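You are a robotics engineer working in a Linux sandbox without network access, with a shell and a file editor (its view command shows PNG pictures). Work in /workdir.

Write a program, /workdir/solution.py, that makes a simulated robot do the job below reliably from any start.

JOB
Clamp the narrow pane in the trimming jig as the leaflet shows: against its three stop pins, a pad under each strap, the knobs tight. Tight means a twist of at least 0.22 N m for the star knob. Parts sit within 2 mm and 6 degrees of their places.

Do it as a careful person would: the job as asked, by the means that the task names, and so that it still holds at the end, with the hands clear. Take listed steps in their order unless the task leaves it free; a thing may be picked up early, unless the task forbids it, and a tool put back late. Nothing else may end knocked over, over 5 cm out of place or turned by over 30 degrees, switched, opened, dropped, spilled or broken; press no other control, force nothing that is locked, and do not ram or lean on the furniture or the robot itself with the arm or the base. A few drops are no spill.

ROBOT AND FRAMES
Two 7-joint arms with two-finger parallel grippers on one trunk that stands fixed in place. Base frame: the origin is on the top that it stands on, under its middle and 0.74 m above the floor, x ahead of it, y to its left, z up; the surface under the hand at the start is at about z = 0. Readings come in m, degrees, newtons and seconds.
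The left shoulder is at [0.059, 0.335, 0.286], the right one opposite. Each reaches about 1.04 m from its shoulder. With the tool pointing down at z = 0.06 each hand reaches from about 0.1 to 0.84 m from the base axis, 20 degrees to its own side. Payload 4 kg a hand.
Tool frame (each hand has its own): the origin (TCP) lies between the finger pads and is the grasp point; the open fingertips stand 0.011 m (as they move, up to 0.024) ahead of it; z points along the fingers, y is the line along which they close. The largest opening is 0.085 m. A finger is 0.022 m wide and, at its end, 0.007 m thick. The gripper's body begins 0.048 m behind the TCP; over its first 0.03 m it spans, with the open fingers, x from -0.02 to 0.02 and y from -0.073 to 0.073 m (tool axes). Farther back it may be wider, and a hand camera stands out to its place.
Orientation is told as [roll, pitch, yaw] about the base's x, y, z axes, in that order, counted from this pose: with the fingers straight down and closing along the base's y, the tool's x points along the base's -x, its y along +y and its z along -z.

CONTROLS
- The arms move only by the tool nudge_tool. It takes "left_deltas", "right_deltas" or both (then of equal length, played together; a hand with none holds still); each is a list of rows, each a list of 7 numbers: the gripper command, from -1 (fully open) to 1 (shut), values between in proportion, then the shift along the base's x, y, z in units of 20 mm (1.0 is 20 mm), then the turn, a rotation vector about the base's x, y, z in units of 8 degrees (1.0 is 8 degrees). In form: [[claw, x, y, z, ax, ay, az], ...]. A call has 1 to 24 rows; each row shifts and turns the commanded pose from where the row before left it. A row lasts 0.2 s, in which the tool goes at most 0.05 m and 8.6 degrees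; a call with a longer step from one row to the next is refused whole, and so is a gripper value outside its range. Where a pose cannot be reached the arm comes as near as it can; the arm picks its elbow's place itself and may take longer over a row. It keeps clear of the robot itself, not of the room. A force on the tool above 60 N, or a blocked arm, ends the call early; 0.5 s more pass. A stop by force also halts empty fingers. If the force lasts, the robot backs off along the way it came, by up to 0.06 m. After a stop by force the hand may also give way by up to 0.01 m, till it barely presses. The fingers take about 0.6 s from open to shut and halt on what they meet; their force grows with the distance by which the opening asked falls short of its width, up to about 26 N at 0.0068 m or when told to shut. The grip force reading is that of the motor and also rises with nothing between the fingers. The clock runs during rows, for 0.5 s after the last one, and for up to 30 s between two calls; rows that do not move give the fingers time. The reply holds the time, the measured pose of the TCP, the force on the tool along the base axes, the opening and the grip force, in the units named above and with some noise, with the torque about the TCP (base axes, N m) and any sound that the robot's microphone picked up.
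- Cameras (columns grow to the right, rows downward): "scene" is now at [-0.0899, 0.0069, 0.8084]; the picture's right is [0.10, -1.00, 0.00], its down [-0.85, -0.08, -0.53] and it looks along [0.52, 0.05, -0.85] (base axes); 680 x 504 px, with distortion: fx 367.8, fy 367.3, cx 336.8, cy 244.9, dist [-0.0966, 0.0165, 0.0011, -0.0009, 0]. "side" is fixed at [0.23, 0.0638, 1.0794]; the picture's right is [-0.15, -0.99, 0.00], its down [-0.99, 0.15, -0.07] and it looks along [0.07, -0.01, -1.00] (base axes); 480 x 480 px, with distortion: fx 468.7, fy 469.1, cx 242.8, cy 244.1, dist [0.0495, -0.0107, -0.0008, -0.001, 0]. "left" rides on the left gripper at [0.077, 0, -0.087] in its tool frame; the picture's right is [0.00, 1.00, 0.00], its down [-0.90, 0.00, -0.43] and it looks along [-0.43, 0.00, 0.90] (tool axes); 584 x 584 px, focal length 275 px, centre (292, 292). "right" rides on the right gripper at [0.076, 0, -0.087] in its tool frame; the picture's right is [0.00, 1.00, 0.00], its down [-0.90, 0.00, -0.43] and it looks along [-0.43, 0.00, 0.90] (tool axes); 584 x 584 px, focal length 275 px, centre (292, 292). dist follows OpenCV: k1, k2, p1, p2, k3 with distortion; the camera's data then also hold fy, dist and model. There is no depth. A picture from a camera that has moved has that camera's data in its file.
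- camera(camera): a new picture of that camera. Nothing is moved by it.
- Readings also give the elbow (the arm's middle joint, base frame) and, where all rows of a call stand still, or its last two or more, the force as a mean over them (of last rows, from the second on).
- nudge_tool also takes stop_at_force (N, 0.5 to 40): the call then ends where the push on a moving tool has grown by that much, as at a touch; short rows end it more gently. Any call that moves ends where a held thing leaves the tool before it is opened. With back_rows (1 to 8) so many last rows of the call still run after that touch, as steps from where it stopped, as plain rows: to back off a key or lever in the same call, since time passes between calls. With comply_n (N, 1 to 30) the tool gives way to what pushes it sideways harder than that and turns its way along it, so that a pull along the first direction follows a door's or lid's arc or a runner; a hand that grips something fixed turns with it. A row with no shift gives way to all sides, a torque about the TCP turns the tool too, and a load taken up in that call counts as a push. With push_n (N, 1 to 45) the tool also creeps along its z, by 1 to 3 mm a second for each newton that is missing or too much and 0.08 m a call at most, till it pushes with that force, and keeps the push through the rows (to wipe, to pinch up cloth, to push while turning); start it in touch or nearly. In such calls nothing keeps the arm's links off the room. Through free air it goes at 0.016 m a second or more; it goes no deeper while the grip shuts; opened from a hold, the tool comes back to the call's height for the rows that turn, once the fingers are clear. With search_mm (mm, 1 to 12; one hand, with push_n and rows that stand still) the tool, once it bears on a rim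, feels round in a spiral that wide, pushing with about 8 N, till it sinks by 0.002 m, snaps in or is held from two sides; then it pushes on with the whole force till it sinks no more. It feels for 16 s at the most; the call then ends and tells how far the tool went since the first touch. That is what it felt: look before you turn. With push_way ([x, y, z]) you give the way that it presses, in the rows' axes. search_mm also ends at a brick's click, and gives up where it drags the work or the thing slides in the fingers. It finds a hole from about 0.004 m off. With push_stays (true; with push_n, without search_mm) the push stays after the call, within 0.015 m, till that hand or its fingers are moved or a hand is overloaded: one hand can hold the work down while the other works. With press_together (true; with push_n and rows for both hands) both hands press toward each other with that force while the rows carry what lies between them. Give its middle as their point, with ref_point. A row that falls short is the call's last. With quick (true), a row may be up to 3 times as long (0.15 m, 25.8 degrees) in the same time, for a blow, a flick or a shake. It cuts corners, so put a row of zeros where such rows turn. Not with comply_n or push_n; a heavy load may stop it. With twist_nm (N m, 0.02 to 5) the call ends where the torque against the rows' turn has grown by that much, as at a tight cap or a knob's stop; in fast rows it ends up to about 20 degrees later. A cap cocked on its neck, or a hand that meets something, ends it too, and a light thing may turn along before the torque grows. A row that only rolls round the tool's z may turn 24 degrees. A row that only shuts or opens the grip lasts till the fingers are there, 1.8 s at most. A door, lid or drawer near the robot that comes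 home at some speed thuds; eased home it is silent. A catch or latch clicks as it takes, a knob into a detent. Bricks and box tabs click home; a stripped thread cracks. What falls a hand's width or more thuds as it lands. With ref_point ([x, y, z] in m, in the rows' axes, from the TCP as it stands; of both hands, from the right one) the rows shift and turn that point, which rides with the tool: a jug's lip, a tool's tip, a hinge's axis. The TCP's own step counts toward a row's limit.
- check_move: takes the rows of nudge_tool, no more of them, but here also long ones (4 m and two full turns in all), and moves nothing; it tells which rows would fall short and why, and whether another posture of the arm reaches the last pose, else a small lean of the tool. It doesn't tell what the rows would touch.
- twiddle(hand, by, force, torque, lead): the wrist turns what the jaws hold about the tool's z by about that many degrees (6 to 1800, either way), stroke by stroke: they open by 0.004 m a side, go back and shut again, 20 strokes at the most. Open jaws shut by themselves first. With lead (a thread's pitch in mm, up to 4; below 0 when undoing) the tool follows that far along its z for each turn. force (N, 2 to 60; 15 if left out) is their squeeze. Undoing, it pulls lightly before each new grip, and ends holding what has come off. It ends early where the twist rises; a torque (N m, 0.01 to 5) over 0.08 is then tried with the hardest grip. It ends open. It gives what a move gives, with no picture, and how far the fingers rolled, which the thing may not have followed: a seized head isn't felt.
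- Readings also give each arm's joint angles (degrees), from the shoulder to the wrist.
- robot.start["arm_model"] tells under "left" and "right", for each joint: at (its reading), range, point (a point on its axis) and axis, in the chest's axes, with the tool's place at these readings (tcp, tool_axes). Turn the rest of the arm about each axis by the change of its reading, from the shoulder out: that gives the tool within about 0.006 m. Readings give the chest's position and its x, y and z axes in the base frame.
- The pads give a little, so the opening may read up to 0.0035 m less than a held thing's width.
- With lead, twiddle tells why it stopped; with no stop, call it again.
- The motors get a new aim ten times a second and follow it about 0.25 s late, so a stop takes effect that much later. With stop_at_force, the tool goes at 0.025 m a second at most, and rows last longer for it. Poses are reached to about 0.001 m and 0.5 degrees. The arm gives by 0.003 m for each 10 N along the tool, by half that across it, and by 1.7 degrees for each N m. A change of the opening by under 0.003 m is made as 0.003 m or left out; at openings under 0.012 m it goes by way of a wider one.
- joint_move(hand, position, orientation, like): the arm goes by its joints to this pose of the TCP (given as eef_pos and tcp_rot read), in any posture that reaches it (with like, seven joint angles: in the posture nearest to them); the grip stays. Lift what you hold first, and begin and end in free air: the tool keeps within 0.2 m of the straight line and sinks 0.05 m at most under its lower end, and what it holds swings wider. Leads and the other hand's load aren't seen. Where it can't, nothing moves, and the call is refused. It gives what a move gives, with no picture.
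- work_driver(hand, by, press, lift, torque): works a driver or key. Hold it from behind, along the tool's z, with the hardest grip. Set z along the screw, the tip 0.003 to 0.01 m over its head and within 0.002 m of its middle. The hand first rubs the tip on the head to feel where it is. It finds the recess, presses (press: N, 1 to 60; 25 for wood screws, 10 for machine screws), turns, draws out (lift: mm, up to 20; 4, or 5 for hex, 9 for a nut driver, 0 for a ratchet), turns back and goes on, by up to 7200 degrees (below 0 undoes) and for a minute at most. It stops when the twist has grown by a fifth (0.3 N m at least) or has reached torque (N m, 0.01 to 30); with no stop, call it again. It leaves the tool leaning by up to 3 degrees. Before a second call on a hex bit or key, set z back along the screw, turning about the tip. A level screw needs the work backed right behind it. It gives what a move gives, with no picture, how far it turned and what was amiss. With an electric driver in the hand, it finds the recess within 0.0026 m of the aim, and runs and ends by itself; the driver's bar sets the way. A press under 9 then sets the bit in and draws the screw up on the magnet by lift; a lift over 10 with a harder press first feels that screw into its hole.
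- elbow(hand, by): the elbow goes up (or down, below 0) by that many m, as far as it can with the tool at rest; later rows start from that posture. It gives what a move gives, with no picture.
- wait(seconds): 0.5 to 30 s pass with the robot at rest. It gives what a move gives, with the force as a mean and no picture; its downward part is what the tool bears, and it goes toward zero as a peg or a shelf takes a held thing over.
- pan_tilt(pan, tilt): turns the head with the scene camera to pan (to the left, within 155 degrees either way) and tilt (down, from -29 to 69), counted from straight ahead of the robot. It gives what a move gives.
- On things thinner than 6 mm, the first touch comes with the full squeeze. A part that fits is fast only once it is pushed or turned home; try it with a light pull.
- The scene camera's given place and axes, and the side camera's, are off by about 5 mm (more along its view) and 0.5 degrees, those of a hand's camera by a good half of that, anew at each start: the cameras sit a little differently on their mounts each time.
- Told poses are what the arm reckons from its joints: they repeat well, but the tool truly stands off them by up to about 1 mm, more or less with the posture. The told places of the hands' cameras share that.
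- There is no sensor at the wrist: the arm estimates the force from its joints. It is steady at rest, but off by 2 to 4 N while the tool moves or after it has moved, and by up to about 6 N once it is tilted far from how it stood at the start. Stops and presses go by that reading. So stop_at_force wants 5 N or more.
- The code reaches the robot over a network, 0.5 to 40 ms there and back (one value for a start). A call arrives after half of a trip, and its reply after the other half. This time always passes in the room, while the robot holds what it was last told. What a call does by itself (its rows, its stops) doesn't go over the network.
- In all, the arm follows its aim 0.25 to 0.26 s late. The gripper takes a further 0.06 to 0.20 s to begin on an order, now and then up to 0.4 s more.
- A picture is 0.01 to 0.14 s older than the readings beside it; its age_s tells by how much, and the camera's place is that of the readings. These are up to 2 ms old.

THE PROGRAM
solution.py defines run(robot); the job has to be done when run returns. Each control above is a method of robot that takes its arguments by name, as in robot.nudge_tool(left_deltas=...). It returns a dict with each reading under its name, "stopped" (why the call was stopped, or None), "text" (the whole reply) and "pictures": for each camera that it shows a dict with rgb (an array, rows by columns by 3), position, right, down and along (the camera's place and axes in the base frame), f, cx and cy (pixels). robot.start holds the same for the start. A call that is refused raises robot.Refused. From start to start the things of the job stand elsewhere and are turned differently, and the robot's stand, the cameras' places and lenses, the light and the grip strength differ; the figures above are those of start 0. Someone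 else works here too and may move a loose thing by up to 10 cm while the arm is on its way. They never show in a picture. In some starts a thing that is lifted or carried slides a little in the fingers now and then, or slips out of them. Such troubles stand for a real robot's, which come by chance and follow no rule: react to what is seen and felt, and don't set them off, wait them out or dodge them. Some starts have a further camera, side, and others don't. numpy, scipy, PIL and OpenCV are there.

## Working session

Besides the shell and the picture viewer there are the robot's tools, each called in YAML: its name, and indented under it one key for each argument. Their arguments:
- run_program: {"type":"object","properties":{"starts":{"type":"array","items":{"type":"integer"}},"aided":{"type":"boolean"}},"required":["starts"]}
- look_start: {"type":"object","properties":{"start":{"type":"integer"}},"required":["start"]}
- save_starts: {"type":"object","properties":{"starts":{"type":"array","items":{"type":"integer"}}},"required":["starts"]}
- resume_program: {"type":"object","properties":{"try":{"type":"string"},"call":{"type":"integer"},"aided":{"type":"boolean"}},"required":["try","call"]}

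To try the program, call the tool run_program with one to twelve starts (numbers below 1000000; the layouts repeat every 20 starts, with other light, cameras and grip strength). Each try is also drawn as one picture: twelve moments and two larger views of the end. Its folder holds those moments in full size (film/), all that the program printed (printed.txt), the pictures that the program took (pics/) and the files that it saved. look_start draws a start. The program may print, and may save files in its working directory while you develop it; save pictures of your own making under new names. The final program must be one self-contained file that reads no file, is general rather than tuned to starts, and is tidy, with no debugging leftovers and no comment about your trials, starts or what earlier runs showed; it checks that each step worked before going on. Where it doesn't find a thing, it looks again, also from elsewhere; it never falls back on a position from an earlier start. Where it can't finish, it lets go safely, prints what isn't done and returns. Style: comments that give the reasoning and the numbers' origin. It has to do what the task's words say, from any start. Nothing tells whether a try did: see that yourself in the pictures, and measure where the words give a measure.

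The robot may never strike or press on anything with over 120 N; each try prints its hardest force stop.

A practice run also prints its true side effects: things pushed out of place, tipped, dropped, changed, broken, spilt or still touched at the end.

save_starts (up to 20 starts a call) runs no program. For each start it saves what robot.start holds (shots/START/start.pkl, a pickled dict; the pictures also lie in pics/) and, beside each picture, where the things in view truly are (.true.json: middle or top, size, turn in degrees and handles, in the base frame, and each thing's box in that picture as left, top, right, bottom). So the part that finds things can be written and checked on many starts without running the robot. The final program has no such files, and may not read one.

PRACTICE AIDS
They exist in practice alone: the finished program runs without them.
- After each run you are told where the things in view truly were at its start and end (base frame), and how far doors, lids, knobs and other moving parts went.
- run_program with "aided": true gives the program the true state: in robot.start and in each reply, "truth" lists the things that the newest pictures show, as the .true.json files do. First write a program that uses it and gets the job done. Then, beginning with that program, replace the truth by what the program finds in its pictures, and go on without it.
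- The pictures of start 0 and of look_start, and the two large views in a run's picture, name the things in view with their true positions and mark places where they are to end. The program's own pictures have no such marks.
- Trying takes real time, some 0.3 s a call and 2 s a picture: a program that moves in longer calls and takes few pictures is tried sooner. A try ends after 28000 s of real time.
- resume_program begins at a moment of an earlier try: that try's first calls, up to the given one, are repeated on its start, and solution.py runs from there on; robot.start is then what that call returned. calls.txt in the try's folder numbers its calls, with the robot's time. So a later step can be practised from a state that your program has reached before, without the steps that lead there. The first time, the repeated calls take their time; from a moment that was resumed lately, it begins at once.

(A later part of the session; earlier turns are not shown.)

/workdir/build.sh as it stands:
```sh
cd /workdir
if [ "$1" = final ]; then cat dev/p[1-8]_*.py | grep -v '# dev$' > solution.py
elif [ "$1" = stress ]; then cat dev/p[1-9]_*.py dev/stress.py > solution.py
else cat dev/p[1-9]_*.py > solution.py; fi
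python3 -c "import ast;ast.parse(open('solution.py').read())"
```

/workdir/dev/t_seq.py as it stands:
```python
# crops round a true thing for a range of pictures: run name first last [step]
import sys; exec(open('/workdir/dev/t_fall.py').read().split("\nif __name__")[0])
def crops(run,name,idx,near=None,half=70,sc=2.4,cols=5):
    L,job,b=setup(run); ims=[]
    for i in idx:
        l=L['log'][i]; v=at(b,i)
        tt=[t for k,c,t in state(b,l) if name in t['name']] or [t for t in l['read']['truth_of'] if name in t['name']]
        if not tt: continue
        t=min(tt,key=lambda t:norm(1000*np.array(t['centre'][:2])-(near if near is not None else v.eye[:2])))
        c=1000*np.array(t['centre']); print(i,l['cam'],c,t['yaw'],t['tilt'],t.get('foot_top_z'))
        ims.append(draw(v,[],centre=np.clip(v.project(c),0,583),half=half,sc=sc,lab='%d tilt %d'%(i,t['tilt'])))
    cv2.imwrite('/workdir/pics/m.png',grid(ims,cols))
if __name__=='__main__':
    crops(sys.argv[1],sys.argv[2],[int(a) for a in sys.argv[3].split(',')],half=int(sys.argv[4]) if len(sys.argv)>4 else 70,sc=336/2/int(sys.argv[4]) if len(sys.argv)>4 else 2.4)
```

View /tmp/a.png

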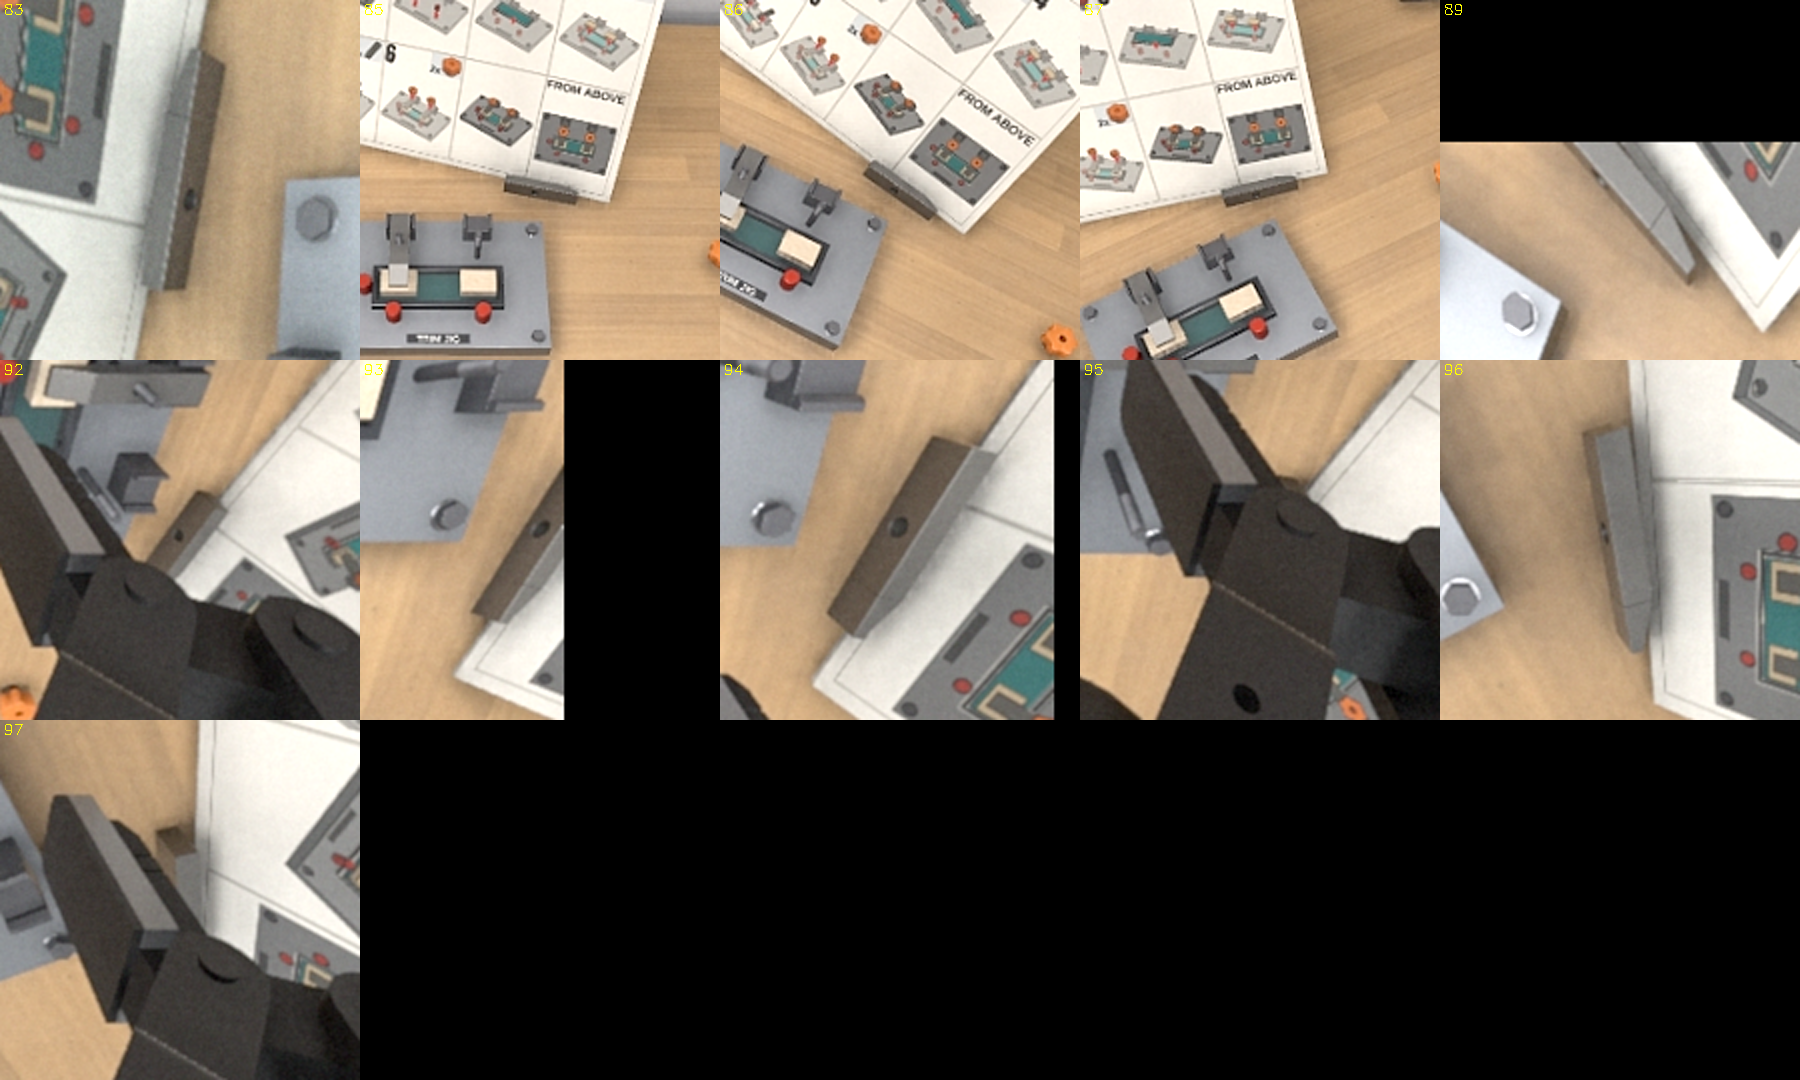

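```bash
cd /workdir && sh build.sh stress
```

```text
(no output)
```

run_program:
  starts: [1001,1024,1029,1021,1023,1027,1028,1030,1032,1033,1036,1037]
  aided: true

```text
start 1001: the program ran to its end; ended at 2145 s after 862 calls; force stops 0; side effects: none; picture: runs/020_start1001/film.png
truly, at the start (base frame, m): stop pin middle [0.285, 0.277, 0.017], turned -149.0 degrees; stop pin middle [0.423, 0.266, 0.017], turned -134.0 degrees; stop pin middle [0.466, 0.204, 0.017], turned -169.0 degrees; narrow framed pane middle [0.099, 0.165, 0.005], turned 33.0 degrees; plywood pad middle [0.141, 0.051, 0.006], turned 128.0 degrees; short clamp strap middle [0.388, -0.186, 0.006], turned -61.0 degrees; plywood pad middle [0.132, -0.185, 0.006], turned 59.0 degrees; short clamp strap middle [0.269, -0.158, 0.006], turned 54.0 degrees; star knob middle [0.17, -0.313, 0.011], turned -134.0 degrees; star knob middle [0.306, -0.369, 0.011], turned -79.0 degrees; leaflet middle [0.568, -0.04, 0.133], turned -95.0 degrees; pin block middle [0.355, 0.32, 0.01], turned -90.0 degrees
truly, at the end (base frame, m): stop pin middle [0.305, 0.135, 0.023], turned -168.0 degrees; stop pin middle [0.269, 0.0, 0.023], turned 167.0 degrees; stop pin middle [0.268, 0.1, 0.023], turned -140.0 degrees; narrow framed pane middle [0.305, 0.051, 0.025], turned 90.0 degrees; plywood pad middle [0.305, 0.005, 0.034], turned 90.0 degrees; short clamp strap middle [0.342, 0.005, 0.046], turned -90.0 degrees; plywood pad middle [0.305, 0.095, 0.034], turned 90.0 degrees; short clamp strap middle [0.342, 0.095, 0.046], turned -90.0 degrees; star knob middle [0.349, 0.095, 0.063], turned 176.0 degrees; star knob middle [0.349, 0.005, 0.063], turned -136.0 degrees
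Trouble: DROPPED stop pin.
Trouble: DROPPED stop pin.
Trouble: the part is no longer where it was.
Trouble: the part is no longer where it was.
Trouble: the part is no longer where it was.
Trouble: the part is no longer where it was.
Trouble: DROPPED pane.
Trouble: the pane slipped out of the right hand.
Trouble: the pane slipped out of the right hand.
Trouble: DROPPED pad.
Trouble: the left hand met something.
Trouble: DROPPED strap.
Trouble: the pad isn't where it seemed to be.
Trouble: the strap slipped out of the left hand.
Trouble: the strap isn't where it seemed to be.
Trouble: DROPPED strap.
The pane is clamped.
real 2512 cpu 512

start 1024: the program ran to its end; ended at 585 s after 307 calls; force stops 0; side effects: none; picture: runs/020_start1024/film.png
truly, at the start (base frame, m): stop pin middle [0.489, 0.353, 0.017], turned 87.0 degrees; stop pin middle [0.48, 0.219, 0.017], turned 86.0 degrees; stop pin middle [0.42, 0.162, 0.009], turned -175.0 degrees; narrow framed pane middle [0.276, 0.31, 0.005], turned -84.0 degrees; plywood pad middle [0.217, -0.059, 0.006], turned -28.0 degrees; short clamp strap middle [0.339, -0.195, 0.006], turned -67.0 degrees; plywood pad middle [0.31, -0.285, 0.006], turned 109.0 degrees; short clamp strap middle [0.473, -0.201, 0.006], turned -83.0 degrees; star knob middle [0.216, -0.216, 0.011], turned 149.0 degrees; star knob middle [0.381, -0.281, 0.011], turned 31.0 degrees; leaflet middle [0.678, 0.079, 0.133], turned -85.0 degrees; pin block middle [0.405, 0.27, 0.01], turned -90.0 degrees
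truly, at the end (base frame, m): stop pin middle [0.319, 0.05, 0.023], turned 19.0 degrees; stop pin middle [0.355, 0.084, 0.023], turned 56.0 degrees; stop pin middle [0.319, -0.05, 0.023], turned -18.0 degrees; narrow framed pane middle [0.337, 0.176, 0.017], turned -96.0 degrees; plywood pad middle [0.217, -0.059, 0.006], turned -28.0 degrees; short clamp strap middle [0.339, -0.195, 0.006], turned -67.0 degrees; plywood pad middle [0.31, -0.285, 0.006], turned 109.0 degrees; short clamp strap middle [0.473, -0.201, 0.006], turned -83.0 degrees; star knob middle [0.216, -0.216, 0.011], turned 149.0 degrees; star knob middle [0.381, -0.281, 0.011], turned 31.0 degrees
Trouble: the stop pin isn't where it seemed to be.
Trouble: the stop pin isn't where it seemed to be.
Trouble: DROPPED stop pin.
Trouble: DROPPED pane.
Trouble: the right hand has nowhere to put the pane.
Trouble: the right hand has nowhere to put the pane.
Trouble: the right hand has nowhere to put the pane.
Trouble: the right hand has nowhere to put the pane.
Trouble: the right hand has nowhere to put the pane.
Trouble: the right hand has nowhere to put the pane.
Trouble: the right hand has nowhere to put the pane.
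Trouble: the right hand has nowhere to put the pane.
Trouble: the right hand has nowhere to put the pane.
Trouble: the right hand has nowhere to put the pane.
Trouble: the right hand has nowhere to put the pane.
Trouble: the right hand has nowhere to put the pane.
Trouble: the right hand has nowhere to put the pane.
Trouble: the right hand has nowhere to put the pane.
Trouble: the right hand has nowhere to put the pane.
Trouble: the right hand has nowhere to put the pane.
Trouble: the right hand has nowhere to put the pane.
Not done: pane, left pad, right pad, left strap, right strap, left star knob, right star k
real 863 cpu 144

start 1029: the program ran to its end; ended at 1542 s after 771 calls; force stops 0; side effects: none; picture: runs/020_start1029/film.png
truly, at the start (base frame, m): stop pin middle [0.506, 0.388, 0.017], turned 116.0 degrees; stop pin middle [0.509, 0.286, 0.017], turned -132.0 degrees; stop pin middle [0.263, 0.167, 0.017], turned -70.0 degrees; narrow framed pane middle [0.214, 0.299, 0.005], turned -57.0 degrees; plywood pad middle [0.308, -0.193, 0.006], turned -4.0 degrees; short clamp strap middle [0.417, -0.179, 0.006], turned 74.0 degrees; plywood pad middle [0.361, -0.331, 0.006], turned -121.0 degrees; short clamp strap middle [0.443, -0.299, 0.006], turned 21.0 degrees; star knob middle [0.196, -0.303, 0.011], turned 128.0 degrees; star knob middle [0.37, -0.257, 0.011], turned -122.0 degrees; pin block middle [0.405, 0.27, 0.01], turned -90.0 degrees; leaflet middle [0.625, -0.042, 0.133], turned -78.0 degrees
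truly, at the end (base frame, m): stop pin middle [0.319, -0.05, 0.023], turned -78.0 degrees; stop pin middle [0.319, 0.05, 0.023], turned -162.0 degrees; stop pin middle [0.355, 0.084, 0.023], turned 51.0 degrees; narrow framed pane middle [0.355, 0.001, 0.025], turned -90.0 degrees; plywood pad middle [0.354, 0.044, 0.034], turned 90.0 degrees; short clamp strap middle [0.294, -0.025, 0.026], turned -6.0 degrees; plywood pad middle [0.355, -0.045, 0.034], turned 90.0 degrees; short clamp strap middle [0.393, 0.045, 0.046], turned -90.0 degrees; star knob middle [0.196, -0.303, 0.011], turned 128.0 degrees; star knob middle [0.37, -0.257, 0.011], turned -122.0 degrees
Trouble: DROPPED stop pin.
Trouble: the stop pin isn't where it seemed to be.
Trouble: DROPPED stop pin.
Trouble: the stop pin slipped out of the right hand.
Trouble: the stop pin slipped out of the right hand.
Trouble: the pane slipped out of the right hand.
Trouble: DROPPED pane.
Trouble: the part is no longer where it was.
Trouble: the part is no longer where it was.
Trouble: the part is no longer where it was.
Trouble: the part is no longer where it was.
Trouble: the part is no longer where it was.
Trouble: the part is no longer where it was.
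Trouble: the part is no longer where it was.
Trouble: the pane slipped out of the right hand.
Trouble: the pane slipped out of the right hand.
Trouble: DROPPED pad.
Trouble: DROPPED strap.
Trouble: the pad isn't where it seemed to be.
Trouble: the strap lies the other way up than it seemed.
Trouble: DROPPED strap.
Not done: right strap, left star knob, right star knob.
real 1955 cpu 443

start 1021: the program ran to its end; ended at 1907 s after 757 calls; force stops 0; side effects: none; picture: runs/020_start1021/film.png
truly, at the start (base frame, m): stop pin middle [0.286, 0.277, 0.017], turned -149.0 degrees; stop pin middle [0.423, 0.266, 0.017], turned -134.0 degrees; stop pin middle [0.466, 0.204, 0.017], turned -169.0 degrees; narrow framed pane middle [0.099, 0.165, 0.005], turned 33.0 degrees; plywood pad middle [0.141, 0.051, 0.006], turned 128.0 degrees; short clamp strap middle [0.388, -0.186, 0.006], turned -61.0 degrees; plywood pad middle [0.132, -0.185, 0.006], turned 59.0 degrees; short clamp strap middle [0.269, -0.159, 0.006], turned 54.0 degrees; star knob middle [0.17, -0.313, 0.011], turned -134.0 degrees; star knob middle [0.306, -0.369, 0.011], turned -79.0 degrees; leaflet middle [0.568, -0.04, 0.133], turned -95.0 degrees; pin block middle [0.355, 0.32, 0.01], turned -90.0 degrees
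truly, at the end (base frame, m): stop pin middle [0.268, 0.0, 0.023], turned 177.0 degrees; stop pin middle [0.269, 0.1, 0.023], turned 56.0 degrees; stop pin middle [0.305, 0.134, 0.023], turned -139.0 degrees; narrow framed pane middle [0.304, 0.05, 0.025], turned 90.0 degrees; plywood pad middle [0.305, 0.005, 0.034], turned -90.0 degrees; short clamp strap middle [0.342, 0.005, 0.046], turned -90.0 degrees; plywood pad middle [0.306, 0.095, 0.034], turned -90.0 degrees; short clamp strap middle [0.342, 0.094, 0.046], turned -89.0 degrees; star knob middle [0.349, 0.095, 0.063], turned -156.0 degrees; star knob middle [0.349, 0.005, 0.063], turned -122.0 degrees
Trouble: DROPPED stop pin.
Trouble: the stop pin isn't where it seemed to be.
Trouble: the stop pin slipped out of the left hand.
Trouble: the stop pin slipped out of the left hand.
Trouble: the stop pin slipped out of the right hand.
Trouble: DROPPED pane.
Trouble: DROPPED pad.
Trouble: DROPPED pad.
Trouble: DROPPED strap.
Trouble: DROPPED star knob.
The pane is clamped.
real 2142 cpu 369

start 1023: the program ran to its end; ended at 2505 s after 1591 calls; force stops 0; side effects: jig knob on the floor; picture: runs/020_start1023/film.png
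truly, at the start (base frame, m): stop pin middle [0.333, 0.309, 0.017], turned 121.0 degrees; stop pin middle [0.581, 0.191, 0.017], turned 97.0 degrees; stop pin middle [0.508, 0.125, 0.017], turned -28.0 degrees; narrow framed pane middle [0.267, 0.246, 0.005], turned -88.0 degrees; plywood pad middle [0.203, -0.042, 0.006], turned 37.0 degrees; short clamp strap middle [0.436, -0.19, 0.006], turned 101.0 degrees; plywood pad middle [0.209, -0.186, 0.006], turned -93.0 degrees; short clamp strap middle [0.321, -0.273, 0.006], turned -40.0 degrees; star knob middle [0.179, -0.321, 0.011], turned 1.0 degrees; star knob middle [0.452, -0.336, 0.011], turned -145.0 degrees; leaflet middle [0.678, -0.124, 0.133], turned -81.0 degrees; pin block middle [0.405, 0.27, 0.01], turned -90.0 degrees; tape measure middle [0.725, -0.48, 0.033], turned -115.0 degrees
truly, at the end (base frame, m): stop pin middle [0.355, 0.084, 0.023], turned 101.0 degrees; stop pin middle [0.318, 0.05, 0.023], turned 68.0 degrees; stop pin middle [0.318, -0.05, 0.023], turned -60.0 degrees; narrow framed pane middle [0.355, 0.0, 0.025], turned -90.0 degrees; plywood pad middle [0.355, 0.045, 0.034], turned 90.0 degrees; short clamp strap middle [0.393, -0.045, 0.046], turned -90.0 degrees; plywood pad middle [0.355, -0.045, 0.034], turned -90.0 degrees; short clamp strap middle [0.392, 0.045, 0.046], turned -90.0 degrees; star knob middle [0.771, 1.632, -0.725], turned 109.0 degrees; star knob middle [0.399, 0.045, 0.071], turned -90.0 degrees
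Trouble: DROPPED stop pin.
Trouble: DROPPED pane.
Trouble: DROPPED strap.
Trouble: DROPPED star knob.
Trouble: a star knob is nowhere to be seen.
Trouble: a star knob is nowhere to be seen.
Trouble: a star knob is nowhere to be seen.
Trouble: a star knob is nowhere to be seen.
Trouble: a star knob is nowhere to be seen.
Trouble: a star knob is nowhere to be seen.
Trouble: a star knob is nowhere to be seen.
Trouble: a star knob is nowhere to be seen.
Trouble: a star knob is nowhere to be seen.
Trouble: a star knob is nowhere to be seen.
Trouble: a star knob is nowhere to be seen.
Trouble: a star knob is nowhere to be seen.
Trouble: a star knob is nowhere to be seen.
Trouble: a star knob is nowhere to be seen.
Trouble: a star knob is nowhere to be seen.
Trouble: a star knob is nowhere to be seen.
Trouble: a star knob is nowhere to be seen.
Not done: left star knob (not tight), right star knob.
real 2282 cpu 341

start 1027: the program ran to its end; ended at 1347 s after 609 calls; force stops 0; side effects: none; picture: runs/020_start1027/film.png
truly, at the start (base frame, m): stop pin middle [0.344, 0.385, 0.017], turned 165.0 degrees; stop pin middle [0.361, 0.298, 0.017], turned -101.0 degrees; stop pin middle [0.489, 0.114, 0.023], turned -92.0 degrees; narrow framed pane middle [0.174, 0.254, 0.005], turned -69.0 degrees; plywood pad middle [0.144, -0.029, 0.006], turned 171.0 degrees; short clamp strap middle [0.397, -0.205, 0.006], turned -45.0 degrees; plywood pad middle [0.288, -0.234, 0.006], turned -7.0 degrees; short clamp strap middle [0.418, -0.323, 0.006], turned 61.0 degrees; star knob middle [0.186, -0.392, 0.011], turned -139.0 degrees; star knob middle [0.459, -0.44, 0.011], turned 1.0 degrees; pin block middle [0.491, 0.164, 0.01], turned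 -92.0 degrees; leaflet middle [0.636, 0.017, 0.133], turned -92.0 degrees
truly, at the end (base frame, m): stop pin middle [0.318, -0.05, 0.023], turned 96.0 degrees; stop pin middle [0.318, 0.05, 0.023], turned 48.0 degrees; stop pin middle [0.355, 0.084, 0.023], turned -124.0 degrees; narrow framed pane middle [0.355, 0.001, 0.025], turned -90.0 degrees; plywood pad middle [0.355, -0.045, 0.034], turned -90.0 degrees; short clamp strap middle [0.392, 0.045, 0.046], turned -90.0 degrees; plywood pad middle [0.355, 0.045, 0.034], turned 90.0 degrees; short clamp strap middle [0.393, -0.045, 0.046], turned -90.0 degrees; star knob middle [0.399, -0.045, 0.063], turned -126.0 degrees; star knob middle [0.399, 0.045, 0.063], turned 30.0 degrees
Trouble: DROPPED stop pin.
Trouble: DROPPED stop pin.
Trouble: the stop pin slipped out of the left hand.
Trouble: DROPPED pad.
Trouble: DROPPED strap.
Trouble: DROPPED star knob.
Trouble: DROPPED star knob.
The pane is clamped.
real 1374 cpu 135

start 1028: the program ran to its end; ended at 1482 s after 616 calls; force stops 0; side effects: none; picture: runs/020_start1028/film.png
truly, at the start (base frame, m): stop pin middle [0.268, 0.037, 0.017], turned -120.0 degrees; stop pin middle [0.259, 0.118, 0.017], turned -124.0 degrees; stop pin middle [0.442, 0.073, 0.017], turned 52.0 degrees; narrow framed pane middle [0.152, 0.072, 0.005], turned -47.0 degrees; plywood pad middle [0.138, -0.29, 0.006], turned -177.0 degrees; short clamp strap middle [0.373, -0.403, 0.006], turned 1.0 degrees; plywood pad middle [0.16, -0.422, 0.006], turned -23.0 degrees; short clamp strap middle [0.47, -0.527, 0.006], turned 179.0 degrees; star knob middle [0.261, -0.633, 0.011], turned 106.0 degrees; star knob middle [0.358, -0.558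, 0.011], turned 171.0 degrees; leaflet middle [0.6, -0.222, 0.133], turned -93.0 degrees; pin block middle [0.355, 0.07, 0.01], turned -90.0 degrees
truly, at the end (base frame, m): stop pin middle [0.268, -0.25, 0.023], turned 71.0 degrees; stop pin middle [0.268, -0.15, 0.023], turned -123.0 degrees; stop pin middle [0.305, -0.116, 0.023], turned 20.0 degrees; narrow framed pane middle [0.304, -0.2, 0.025], turned -90.0 degrees; plywood pad middle [0.305, -0.155, 0.034], turned 90.0 degrees; short clamp strap middle [0.343, -0.245, 0.046], turned -90.0 degrees; plywood pad middle [0.305, -0.245, 0.034], turned 89.0 degrees; short clamp strap middle [0.342, -0.155, 0.046], turned -90.0 degrees; star knob middle [0.349, -0.245, 0.063], turned 148.0 degrees; star knob middle [0.349, -0.155, 0.063], turned -153.0 degrees
Trouble: DROPPED stop pin.
Trouble: the stop pin doesn't stay where it was seen.
Trouble: the pane isn't where it seemed to be.
Trouble: DROPPED pad.
Trouble: DROPPED strap.
Trouble: DROPPED star knob.
Trouble: DROPPED star knob.
The pane is clamped.
real 1759 cpu 286

start 1030: the program ran to its end; ended at 1186 s after 511 calls; force stops 0; side effects: none; picture: runs/020_start1030/film.png
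truly, at the start (base frame, m): stop pin middle [0.353, 0.4, 0.017], turned -28.0 degrees; stop pin middle [0.474, 0.254, 0.017], turned 76.0 degrees; stop pin middle [0.518, 0.05, 0.017], turned -16.0 degrees; narrow framed pane middle [0.227, 0.278, 0.005], turned -83.0 degrees; plywood pad middle [0.167, -0.045, 0.006], turned -42.0 degrees; short clamp strap middle [0.341, -0.193, 0.006], turned -102.0 degrees; plywood pad middle [0.11, -0.224, 0.006], turned -109.0 degrees; short clamp strap middle [0.456, -0.208, 0.006], turned -104.0 degrees; star knob middle [0.316, -0.381, 0.011], turned 149.0 degrees; star knob middle [0.446, -0.329, 0.011], turned -179.0 degrees; pin block middle [0.405, 0.27, 0.01], turned -90.0 degrees; leaflet middle [0.674, -0.02, 0.133], turned -100.0 degrees
truly, at the end (base frame, m): stop pin middle [0.319, -0.05, 0.023], turned -90.0 degrees; stop pin middle [0.355, 0.084, 0.023], turned 47.0 degrees; stop pin middle [0.319, 0.05, 0.023], turned -47.0 degrees; narrow framed pane middle [0.355, 0.0, 0.025], turned -90.0 degrees; plywood pad middle [0.355, 0.044, 0.034], turned -90.0 degrees; short clamp strap middle [0.392, 0.045, 0.046], turned -90.0 degrees; plywood pad middle [0.355, -0.045, 0.034], turned -90.0 degrees; short clamp strap middle [0.393, -0.046, 0.046], turned -90.0 degrees; star knob middle [0.399, -0.045, 0.063], turned 147.0 degrees; star knob middle [0.399, 0.045, 0.063], turned 175.0 degrees
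Trouble: DROPPED pad.
Trouble: DROPPED pad.
Trouble: the strap isn't where it seemed to be.
Trouble: DROPPED strap.
Trouble: the strap lies the other way up than it seemed.
Trouble: DROPPED star knob.
The pane is clamped.
real 1335 cpu 159

start 1032: the program ran to its end; ended at 1463 s after 634 calls; force stops 0; side effects: none; picture: runs/020_start1032/film.png
truly, at the start (base frame, m): stop pin middle [0.567, 0.281, 0.017], turned -41.0 degrees; stop pin middle [0.396, 0.278, 0.023], turned -100.0 degrees; stop pin middle [0.492, 0.244, 0.017], turned -160.0 degrees; narrow framed pane middle [0.264, 0.254, 0.005], turned -61.0 degrees; plywood pad middle [0.221, -0.111, 0.006], turned 159.0 degrees; short clamp strap middle [0.37, -0.195, 0.006], turned -6.0 degrees; plywood pad middle [0.21, -0.308, 0.006], turned -165.0 degrees; short clamp strap middle [0.286, -0.221, 0.006], turned -101.0 degrees; star knob middle [0.233, -0.377, 0.011], turned -34.0 degrees; star knob middle [0.408, -0.342, 0.011], turned -82.0 degrees; pin block middle [0.396, 0.278, 0.01], turned -100.0 degrees; leaflet middle [0.64, -0.039, 0.133], turned -107.0 degrees
truly, at the end (base frame, m): stop pin middle [0.318, 0.05, 0.023], turned -101.0 degrees; stop pin middle [0.318, -0.05, 0.023], turned -95.0 degrees; stop pin middle [0.355, 0.084, 0.023], turned 160.0 degrees; narrow framed pane middle [0.354, 0.0, 0.025], turned -90.0 degrees; plywood pad middle [0.355, 0.046, 0.034], turned 89.0 degrees; short clamp strap middle [0.393, 0.044, 0.046], turned -90.0 degrees; plywood pad middle [0.355, -0.046, 0.034], turned -90.0 degrees; short clamp strap middle [0.392, -0.045, 0.046], turned -90.0 degrees; star knob middle [0.399, -0.045, 0.063], turned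 25.0 degrees; star knob middle [0.399, 0.045, 0.063], turned -60.0 degrees
Trouble: DROPPED stop pin.
Trouble: the stop pin slipped out of the left hand.
Trouble: the stop pin slipped out of the left hand.
Trouble: the stop pin slipped out of the left hand.
Trouble: the pane isn't where it seemed to be.
Trouble: DROPPED pane.
Trouble: DROPPED strap.
Trouble: DROPPED strap.
Trouble: DROPPED star knob.
The pane is clamped.
real 1634 cpu 221

start 1033: the program ran to its end; ended at 1387 s after 543 calls; force stops 0; side effects: none; picture: runs/020_start1033/film.png
truly, at the start (base frame, m): stop pin middle [0.284, 0.024, 0.017], turned -118.0 degrees; stop pin middle [0.459, 0.111, 0.017], turned -40.0 degrees; stop pin middle [0.45, -0.044, 0.017], turned 51.0 degrees; narrow framed pane middle [0.165, -0.007, 0.005], turned 148.0 degrees; plywood pad middle [0.186, -0.375, 0.006], turned 66.0 degrees; short clamp strap middle [0.433, -0.324, 0.006], turned -45.0 degrees; plywood pad middle [0.327, -0.49, 0.006], turned -3.0 degrees; short clamp strap middle [0.35, -0.412, 0.006], turned 175.0 degrees; star knob middle [0.466, -0.55, 0.011], turned -167.0 degrees; leaflet middle [0.634, -0.139, 0.133], turned -82.0 degrees; pin block middle [0.355, 0.07, 0.01], turned -90.0 degrees; tape measure middle [0.675, -0.68, 0.033], turned -115.0 degrees
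truly, at the end (base frame, m): stop pin middle [0.268, -0.25, 0.023], turned 161.0 degrees; stop pin middle [0.268, -0.15, 0.023], turned 172.0 degrees; stop pin middle [0.305, -0.115, 0.023], turned 19.0 degrees; narrow framed pane middle [0.305, -0.2, 0.025], turned 90.0 degrees; plywood pad middle [0.305, -0.245, 0.034], turned 90.0 degrees; short clamp strap middle [0.343, -0.246, 0.046], turned -90.0 degrees; plywood pad middle [0.305, -0.155, 0.034], turned 90.0 degrees; short clamp strap middle [0.342, -0.155, 0.046], turned -90.0 degrees; star knob middle [0.349, -0.155, 0.063], turned -91.0 degrees; star knob middle [0.349, -0.245, 0.063], turned -160.0 degrees
Trouble: DROPPED stop pin.
Trouble: DROPPED stop pin.
Trouble: DROPPED stop pin.
Trouble: DROPPED strap.
The pane is clamped.
real 1492 cpu 184

start 1036: the program ran to its end; ended at 1474 s after 580 calls; force stops 0; side effects: none; picture: runs/020_start1036/film.png
truly, at the start (base frame, m): stop pin middle [0.334, 0.252, 0.017], turned -57.0 degrees; stop pin middle [0.491, 0.27, 0.017], turned -134.0 degrees; stop pin middle [0.502, 0.052, 0.017], turned 141.0 degrees; narrow framed pane middle [0.2, 0.174, 0.005], turned -77.0 degrees; plywood pad middle [0.233, -0.115, 0.006], turned 7.0 degrees; short clamp strap middle [0.387, -0.192, 0.006], turned -95.0 degrees; plywood pad middle [0.069, -0.107, 0.006], turned 38.0 degrees; short clamp strap middle [0.375, -0.142, 0.006], turned -93.0 degrees; star knob middle [0.335, -0.247, 0.011], turned -63.0 degrees; star knob middle [0.401, -0.412, 0.011], turned -113.0 degrees; leaflet middle [0.667, 0.039, 0.133], turned -83.0 degrees; pin block middle [0.405, 0.27, 0.01], turned -90.0 degrees; tape measure middle [0.725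, -0.48, 0.033], turned -115.0 degrees
truly, at the end (base frame, m): stop pin middle [0.319, 0.05, 0.023], turned 125.0 degrees; stop pin middle [0.355, 0.084, 0.023], turned -163.0 degrees; stop pin middle [0.319, -0.05, 0.023], turned 111.0 degrees; narrow framed pane middle [0.355, 0.0, 0.025], turned -90.0 degrees; plywood pad middle [0.354, -0.045, 0.034], turned 90.0 degrees; short clamp strap middle [0.393, 0.044, 0.046], turned -90.0 degrees; plywood pad middle [0.355, 0.044, 0.034], turned 90.0 degrees; short clamp strap middle [0.393, -0.045, 0.046], turned -90.0 degrees; star knob middle [0.399, 0.045, 0.063], turned -93.0 degrees; star knob middle [0.399, -0.045, 0.063], turned -98.0 degrees
Trouble: DROPPED stop pin.
Trouble: DROPPED stop pin.
Trouble: DROPPED pane.
Trouble: DROPPED strap.
Trouble: DROPPED strap.
The pane is clamped.
real 1754 cpu 304

start 1037: the program ran to its end; ended at 1249 s after 548 calls; force stops 0; side effects: none; picture: runs/020_start1037/film.png
truly, at the start (base frame, m): stop pin middle [0.512, 0.227, 0.017], turned 61.0 degrees; stop pin middle [0.317, 0.109, 0.017], turned -150.0 degrees; stop pin middle [0.507, 0.044, 0.017], turned -150.0 degrees; narrow framed pane middle [0.159, 0.02, 0.005], turned -75.0 degrees; plywood pad middle [0.186, -0.192, 0.006], turned -96.0 degrees; short clamp strap middle [0.397, -0.289, 0.006], turned -149.0 degrees; plywood pad middle [0.26, -0.358, 0.006], turned 157.0 degrees; short clamp strap middle [0.476, -0.294, 0.006], turned 16.0 degrees; star knob middle [0.189, -0.322, 0.011], turned -101.0 degrees; star knob middle [0.268, -0.457, 0.011], turned 120.0 degrees; leaflet middle [0.657, -0.097, 0.133], turned -85.0 degrees; pin block middle [0.405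, 0.17, 0.01], turned -90.0 degrees
truly, at the end (base frame, m): stop pin middle [0.319, -0.05, 0.023], turned 29.0 degrees; stop pin middle [0.355, -0.016, 0.023], turned -152.0 degrees; stop pin middle [0.319, -0.15, 0.023], turned -178.0 degrees; narrow framed pane middle [0.355, -0.1, 0.025], turned 90.0 degrees; plywood pad middle [0.355, -0.055, 0.034], turned -90.0 degrees; short clamp strap middle [0.392, -0.146, 0.046], turned -90.0 degrees; plywood pad middle [0.354, -0.145, 0.034], turned -90.0 degrees; short clamp strap middle [0.392, -0.055, 0.046], turned -90.0 degrees; star knob middle [0.399, -0.055, 0.063], turned -122.0 degrees; star knob middle [0.399, -0.145, 0.063], turned -91.0 degrees
Trouble: DROPPED pad.
Trouble: DROPPED pad.
Trouble: DROPPED star knob.
The pane is clamped.
real 1228 cpu 118
```

```bash
cd /workdir; f=runs/020_start1001/dev.txt; n=$(grep -n 'no longer where' $f | head -1 | cut -d: -f1); sed -n "$((n-28)),$((n+45))p" $f | grep -v '^      \(jig\|cal\|judge\|hop\|load\)' | sed 's/\(star knob\|pad\|strap\|pane\) \[[^;]*; //g' | cut -c1-260
```

```text
      gripped 17.6 [1.2 0.  0.2]
      [pic 25 call 121]
   put stop pin in left stop pin [269. 100.  49.] lean 0 cost 0.6 spare 12
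      [pic 26 call 125]
      [pic 27 call 127]
      lowered [-0.03 -0.22  2.29] [ 3.1 -0.3 -0.9]
      [pic 28 call 138]
== right stop pin t=259
   pick stop pin on its side [391. 284.   9.] right lean 30 cost 6.7 spare 5 None
      [pic 29 call 142]
      things: pin block [352. 320.  19.] 0.81/0.86
Trouble: the part is no longer where it was.
== right stop pin t=274
      [pic 30 call 146]
      things: pin block [352. 320.  19.] 0.81/0.88; stop pin ON ITS SIDE [391. 283.   9.] 0.83/0.68
== right stop pin t=293
   pick stop pin on its side [391. 283.   9.] right lean 30 cost 6.7 spare 12 None
      [pic 31 call 149]
      things: pin block [352. 320.  19.] 0.79/0.84; stop pin ON ITS SIDE ASKEW [393. 282.  12.] 0.83/0.65
   pick stop pin on its side [393. 282.  12.] right lean 15 cost 4.2 spare 5 None
      [pic 32 call 152]
      things: pin block [351. 320.  19.] 0.81/0.88; stop pin ON ITS SIDE [391. 283.   9.] 0.83/0.74
   pick stop pin on its side [391. 283.   9.] right lean 30 cost 6.6 spare 5 None
      [pic 33 call 155]
      things: pin block [352. 320.  19.] 0.77/0.85; stop pin [377. 281.  24.] 0.83/0.54
   pick stop pin upright [377. 281.  24.] right lean 15 cost 4.2 spare 5 None
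      [pic 34 call 159]
      things: pin block [351. 320.  19.] 0.83/0.93; stop pin ON ITS SIDE [391. 284.   9.] 0.83/0.71
   pick stop pin on its side [391. 284.   9.] right lean 30 cost 6.8 spare 12 None
      [pic 35 call 163]
      things: pin block [352. 320.  19.] 0.79/0.85
Trouble: the part is no longer where it was.
== right stop pin t=354
      [pic 36 call 167]
      things: pin block [352. 320.  19.] 0.83/0.88; stop pin ON ITS SIDE [391. 284.   9.] 0.89/0.56
== right stop pin t=377
   pick stop pin on its side [391. 284.   9.] right lean 0 cost 2.3 spare 8 None
      [pic 37 call 170]
      things: pin block [352. 320.  19.] 0.81/0.89; stop pin ON ITS SIDE [391. 283.   9.] 0.83/0.77
   pick stop pin on its side [391. 283.   9.] right lean 30 cost 6.6 spare 12 None
      [pic 38 call 173]
      things: pin block [351. 320.  19.] 0.81/0.84; stop pin ON ITS SIDE ASKEW [392. 282.  12.] 0.83/0.58
   pick stop pin on its side [392. 282.  12.] right lean 15 cost 4.2 spare 5 None
      [pic 39 call 176]
      things: pin block [351. 320.  19.] 0.81/0.88; stop pin ON ITS SIDE [391. 284.   9.] 0.83/0.73
```

```bash
cd /workdir && f=runs/020_start1029/dev.txt; n=$(grep -n 'no longer where' $f | head -1 | cut -d: -f1); sed -n "$((n-28)),$((n+45))p" $f | grep -v '^      \(jig\|cal\|judge\|hop\|load\)' | sed 's/\(star knob\|pad\|strap\) \[[^;]*; //g' | cut -c1-260;  f=runs/020_start1024/dev.txt; n=$(grep -n 'nowhere to put' $f | head -1 | cut -d: -f1); sed -n "$((n-35)),$((n+5))p" $f | grep -v '^      \(jig\|cal\|judge\)' | cut -c1-460
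```

```text
DROP jig pane [289. 113. 109.]
Trouble: DROPPED pane.
== pane t=517
      [pic 56 call 288]
      things: pin block [405. 269.  19.] 0.55/0.82
      [pic 57 call 291]
      things: pin block [405. 269.  19.] 0.55/0.82; strap [ 416. -178.   10.] 0.54/0.86
      [pic 58 call 297]
      things: pin block [405. 269.  19.] 0.55/0.82; pane [262. 111.   7.] 0.82/0.67; strap [ 441. -300.   10.] 0.78/0.88
== pane t=553
   pick pane upright [262. 111.   7.] right lean 0 cost 0.0 spare 12 None
      [pic 59 call 305]
      things: pin block [405. 269.  19.] 0.55/0.82; strap [ 441. -300.   10.] 0.78/0.88
Trouble: the part is no longer where it was.
== pane t=572
      [pic 60 call 309]
      things: pin block [406. 270.  19.] 0.55/0.85; pane [257. 108.   7.] 0.83/0.52
== pane t=592
   pick pane upright [257. 108.   7.] right lean 0 cost 0.0 spare 12 None
      [pic 61 call 312]
      things: pin block [406. 270.  19.] 0.55/0.85
Trouble: the part is no longer where it was.
== pane t=597
      [pic 62 call 316]
      things: pin block [405. 270.  19.] 0.47/0.83
== pane t=618
      [pic 63 call 320]
      things: pin block [405. 270.  19.] 0.47/0.83; pane [257. 109.   7.] 0.78/0.61; strap [ 416. -178.   10.] 0.49/0.90
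   pick pane upright [257. 109.   7.] right lean 0 cost 0.0 spare 12 None
      [pic 64 call 324]
      things: pin block [405. 270.  19.] 0.47/0.83; strap [ 416. -178.   10.] 0.49/0.90
Trouble: the part is no longer where it was.
== pane t=642
      [pic 65 call 328]
      things: pin block [406. 270.  19.] 0.49/0.84; pane [257. 107.   7.] 0.83/0.50
== pane t=664
   pick pane upright [257. 107.   7.] right lean 0 cost 0.0 spare 12 None
      [pic 66 call 331]
      things: pin block [406. 270.  19.] 0.49/0.84
Trouble: the part is no longer where it was.
== pane t=670
      [pic 67 call 335]
      things: pin block [406. 270.  19.] 0.47/0.84; pane [257. 107.   7.] 0.83/0.50
== pane t=694
   pick pane upright [257. 107.   7.] right lean 0 cost 0.0 spare 12 None
      two views [ 0.    0.   -0.07] 0.87 [275.  310.4  -0.1] 5.6 
      gripped 54.0 [ 0.7 -0.5  1. ]
      [pic 51 call 244]
      load 0 0 0 [ 0.   -0.27 -0.08] [-0.   0.   0.1] 0.64
      load 0 15 0 [ 0.   -0.27 -0.07] [-0.   0.   0.1] 0.64
      load 10 15 24 [ 0.4  -0.27 -0.2 ] [-0.   0.1  0.1] 0.78
   put pane in pane [355.  -0.  43.] lean 0 cost 0.6 spare 12
      hop right [315. 155.  95.] 0 [ 51.  46. -21.  81.  18.  56.  21.] off 1.0 484.6
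      hop right [355.  -0. 108.] 0 [ 31.  34. -26. 104.  20.  47.  23.] off 1.0 486.3
DROP jig pane [329. 101. 108.]
Trouble: DROPPED pane.
== pane t=490
      [pic 52 call 252]
      things: star knob [ 377. -277.   18.] 1.00/0.88; star knob [ 214. -214.   18.] 1.00/0.77; pad [ 307. -282.   11.] 1.00/0.81; strap [ 340. -195.   10.] 0.89/0.83; strap [ 473. -201.   10.] 0.95/0.88; pin block [404. 270.  19.] 0.48/0.85; pane ASKEW [338. 177.  20.] 0.60/0.92; pad [216. -59.  11.] 0.58/0.95
== pane t=494
   pick pane upright [338. 177.  20.] right lean 4 cost 0.6 spare 12 None
      hop right [331. 178. 115.] 4 [ 53.  46. -20.  75.  21.  61.   6.] off 0.0 499.9
      [pic 53 call 255]
      things: star knob [ 377. -277.   18.] 1.00/0.88; star knob [ 214. -214.   18.] 1.00/0.77; pad [ 307. -282.   11.] 1.00/0.81; strap [ 340. -195.   10.] 0.89/0.83; strap [ 473. -201.   10.] 0.95/0.88; pad [216. -59.  11.] 0.58/0.95; pin block [404. 270.  19.] 0.72/0.80; pane [337. 175.   7.] 0.79/0.70
      [pic 54 call 258]
      two views [-0.13 -0.03  0.05] 0.52 [337.  175.5   0.1] -6.1 
      gripped 53.5 [ 0.  -1.4  1.2]
      [pic 55 call 263]
      load 0 0 0 [ 0.   -0.22  1.63] [0. 0. 0.] 0.44
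      load 0 15 0 [ 0.   -0.16  3.54] [-0. -0.  0.] 0.44
      load 10 15 24 [-0.34 -0.07 11.9 ] [ 0.  -9.   0.1] 0.83
      [pic 56 call 265]
      load 0 0 0 [-0.   -0.38  2.7 ] [ 0.  0. -0.] 0.44
      load 0 0 0 [ 0.   -0.1   4.07] [-0.  -0.   0.1] 0.46
      load 0 0 0 [-0.34 -0.07 11.9 ] [ 0.  -9.   0.1] 0.84
      SLID 2
Trouble: the right hand has nowhere to put the pane.
== pane t=521
Trouble: the right hand has nowhere to put the pane.
== pane t=524
Trouble: the right hand has nowhere to put the pane.
== pane t=526
```

```bash
cd /workdir && python3 dev/t_seq.py 020_start1029 pane 56,57,59,60,61,62,63,64,65,66 140 && cp pics/m.png /tmp/a.png && python3 dev/t_seq.py 020_start1001 "stop pin" 29,30,31,32,33,34,35,36,37,38 50
```

```text
56 right [256. 109.  15.] -91.0 23 [0.0, 0.031]
57 right [256. 109.  15.] -91.0 23 [0.0, 0.031]
59 right [256. 109.  15.] -91.0 23 [0.0, 0.031]
60 right [256. 109.  15.] -91.0 23 [0.0, 0.031]
61 right [256. 109.  15.] -91.0 23 [0.0, 0.031]
62 right [256. 109.  15.] -91.0 23 [0.0, 0.031]
63 right [256. 109.  15.] -91.0 23 [0.0, 0.031]
64 right [256. 109.  15.] -91.0 23 [0.0, 0.031]
65 right [256. 109.  15.] -91.0 23 [0.0, 0.031]
66 right [256. 109.  15.] -91.0 23 [0.0, 0.031]
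29 right [398. 285.   9.] -78.0 90 [-0.004, 0.022]
30 right [398. 285.   9.] -78.0 90 [-0.004, 0.022]
31 right [398. 285.   9.] -78.0 90 [-0.004, 0.022]
32 right [398. 285.   9.] -78.0 90 [-0.004, 0.022]
33 right [398. 285.   9.] -78.0 90 [-0.004, 0.022]
34 right [398. 285.   9.] -78.0 90 [-0.004, 0.022]
35 right [398. 285.   9.] -78.0 90 [-0.004, 0.022]
36 right [398. 285.   9.] -78.0 90 [-0.004, 0.022]
37 right [398. 285.   9.] -78.0 90 [-0.004, 0.022]
38 right [398. 285.   9.] -78.0 90 [-0.004, 0.022]
```

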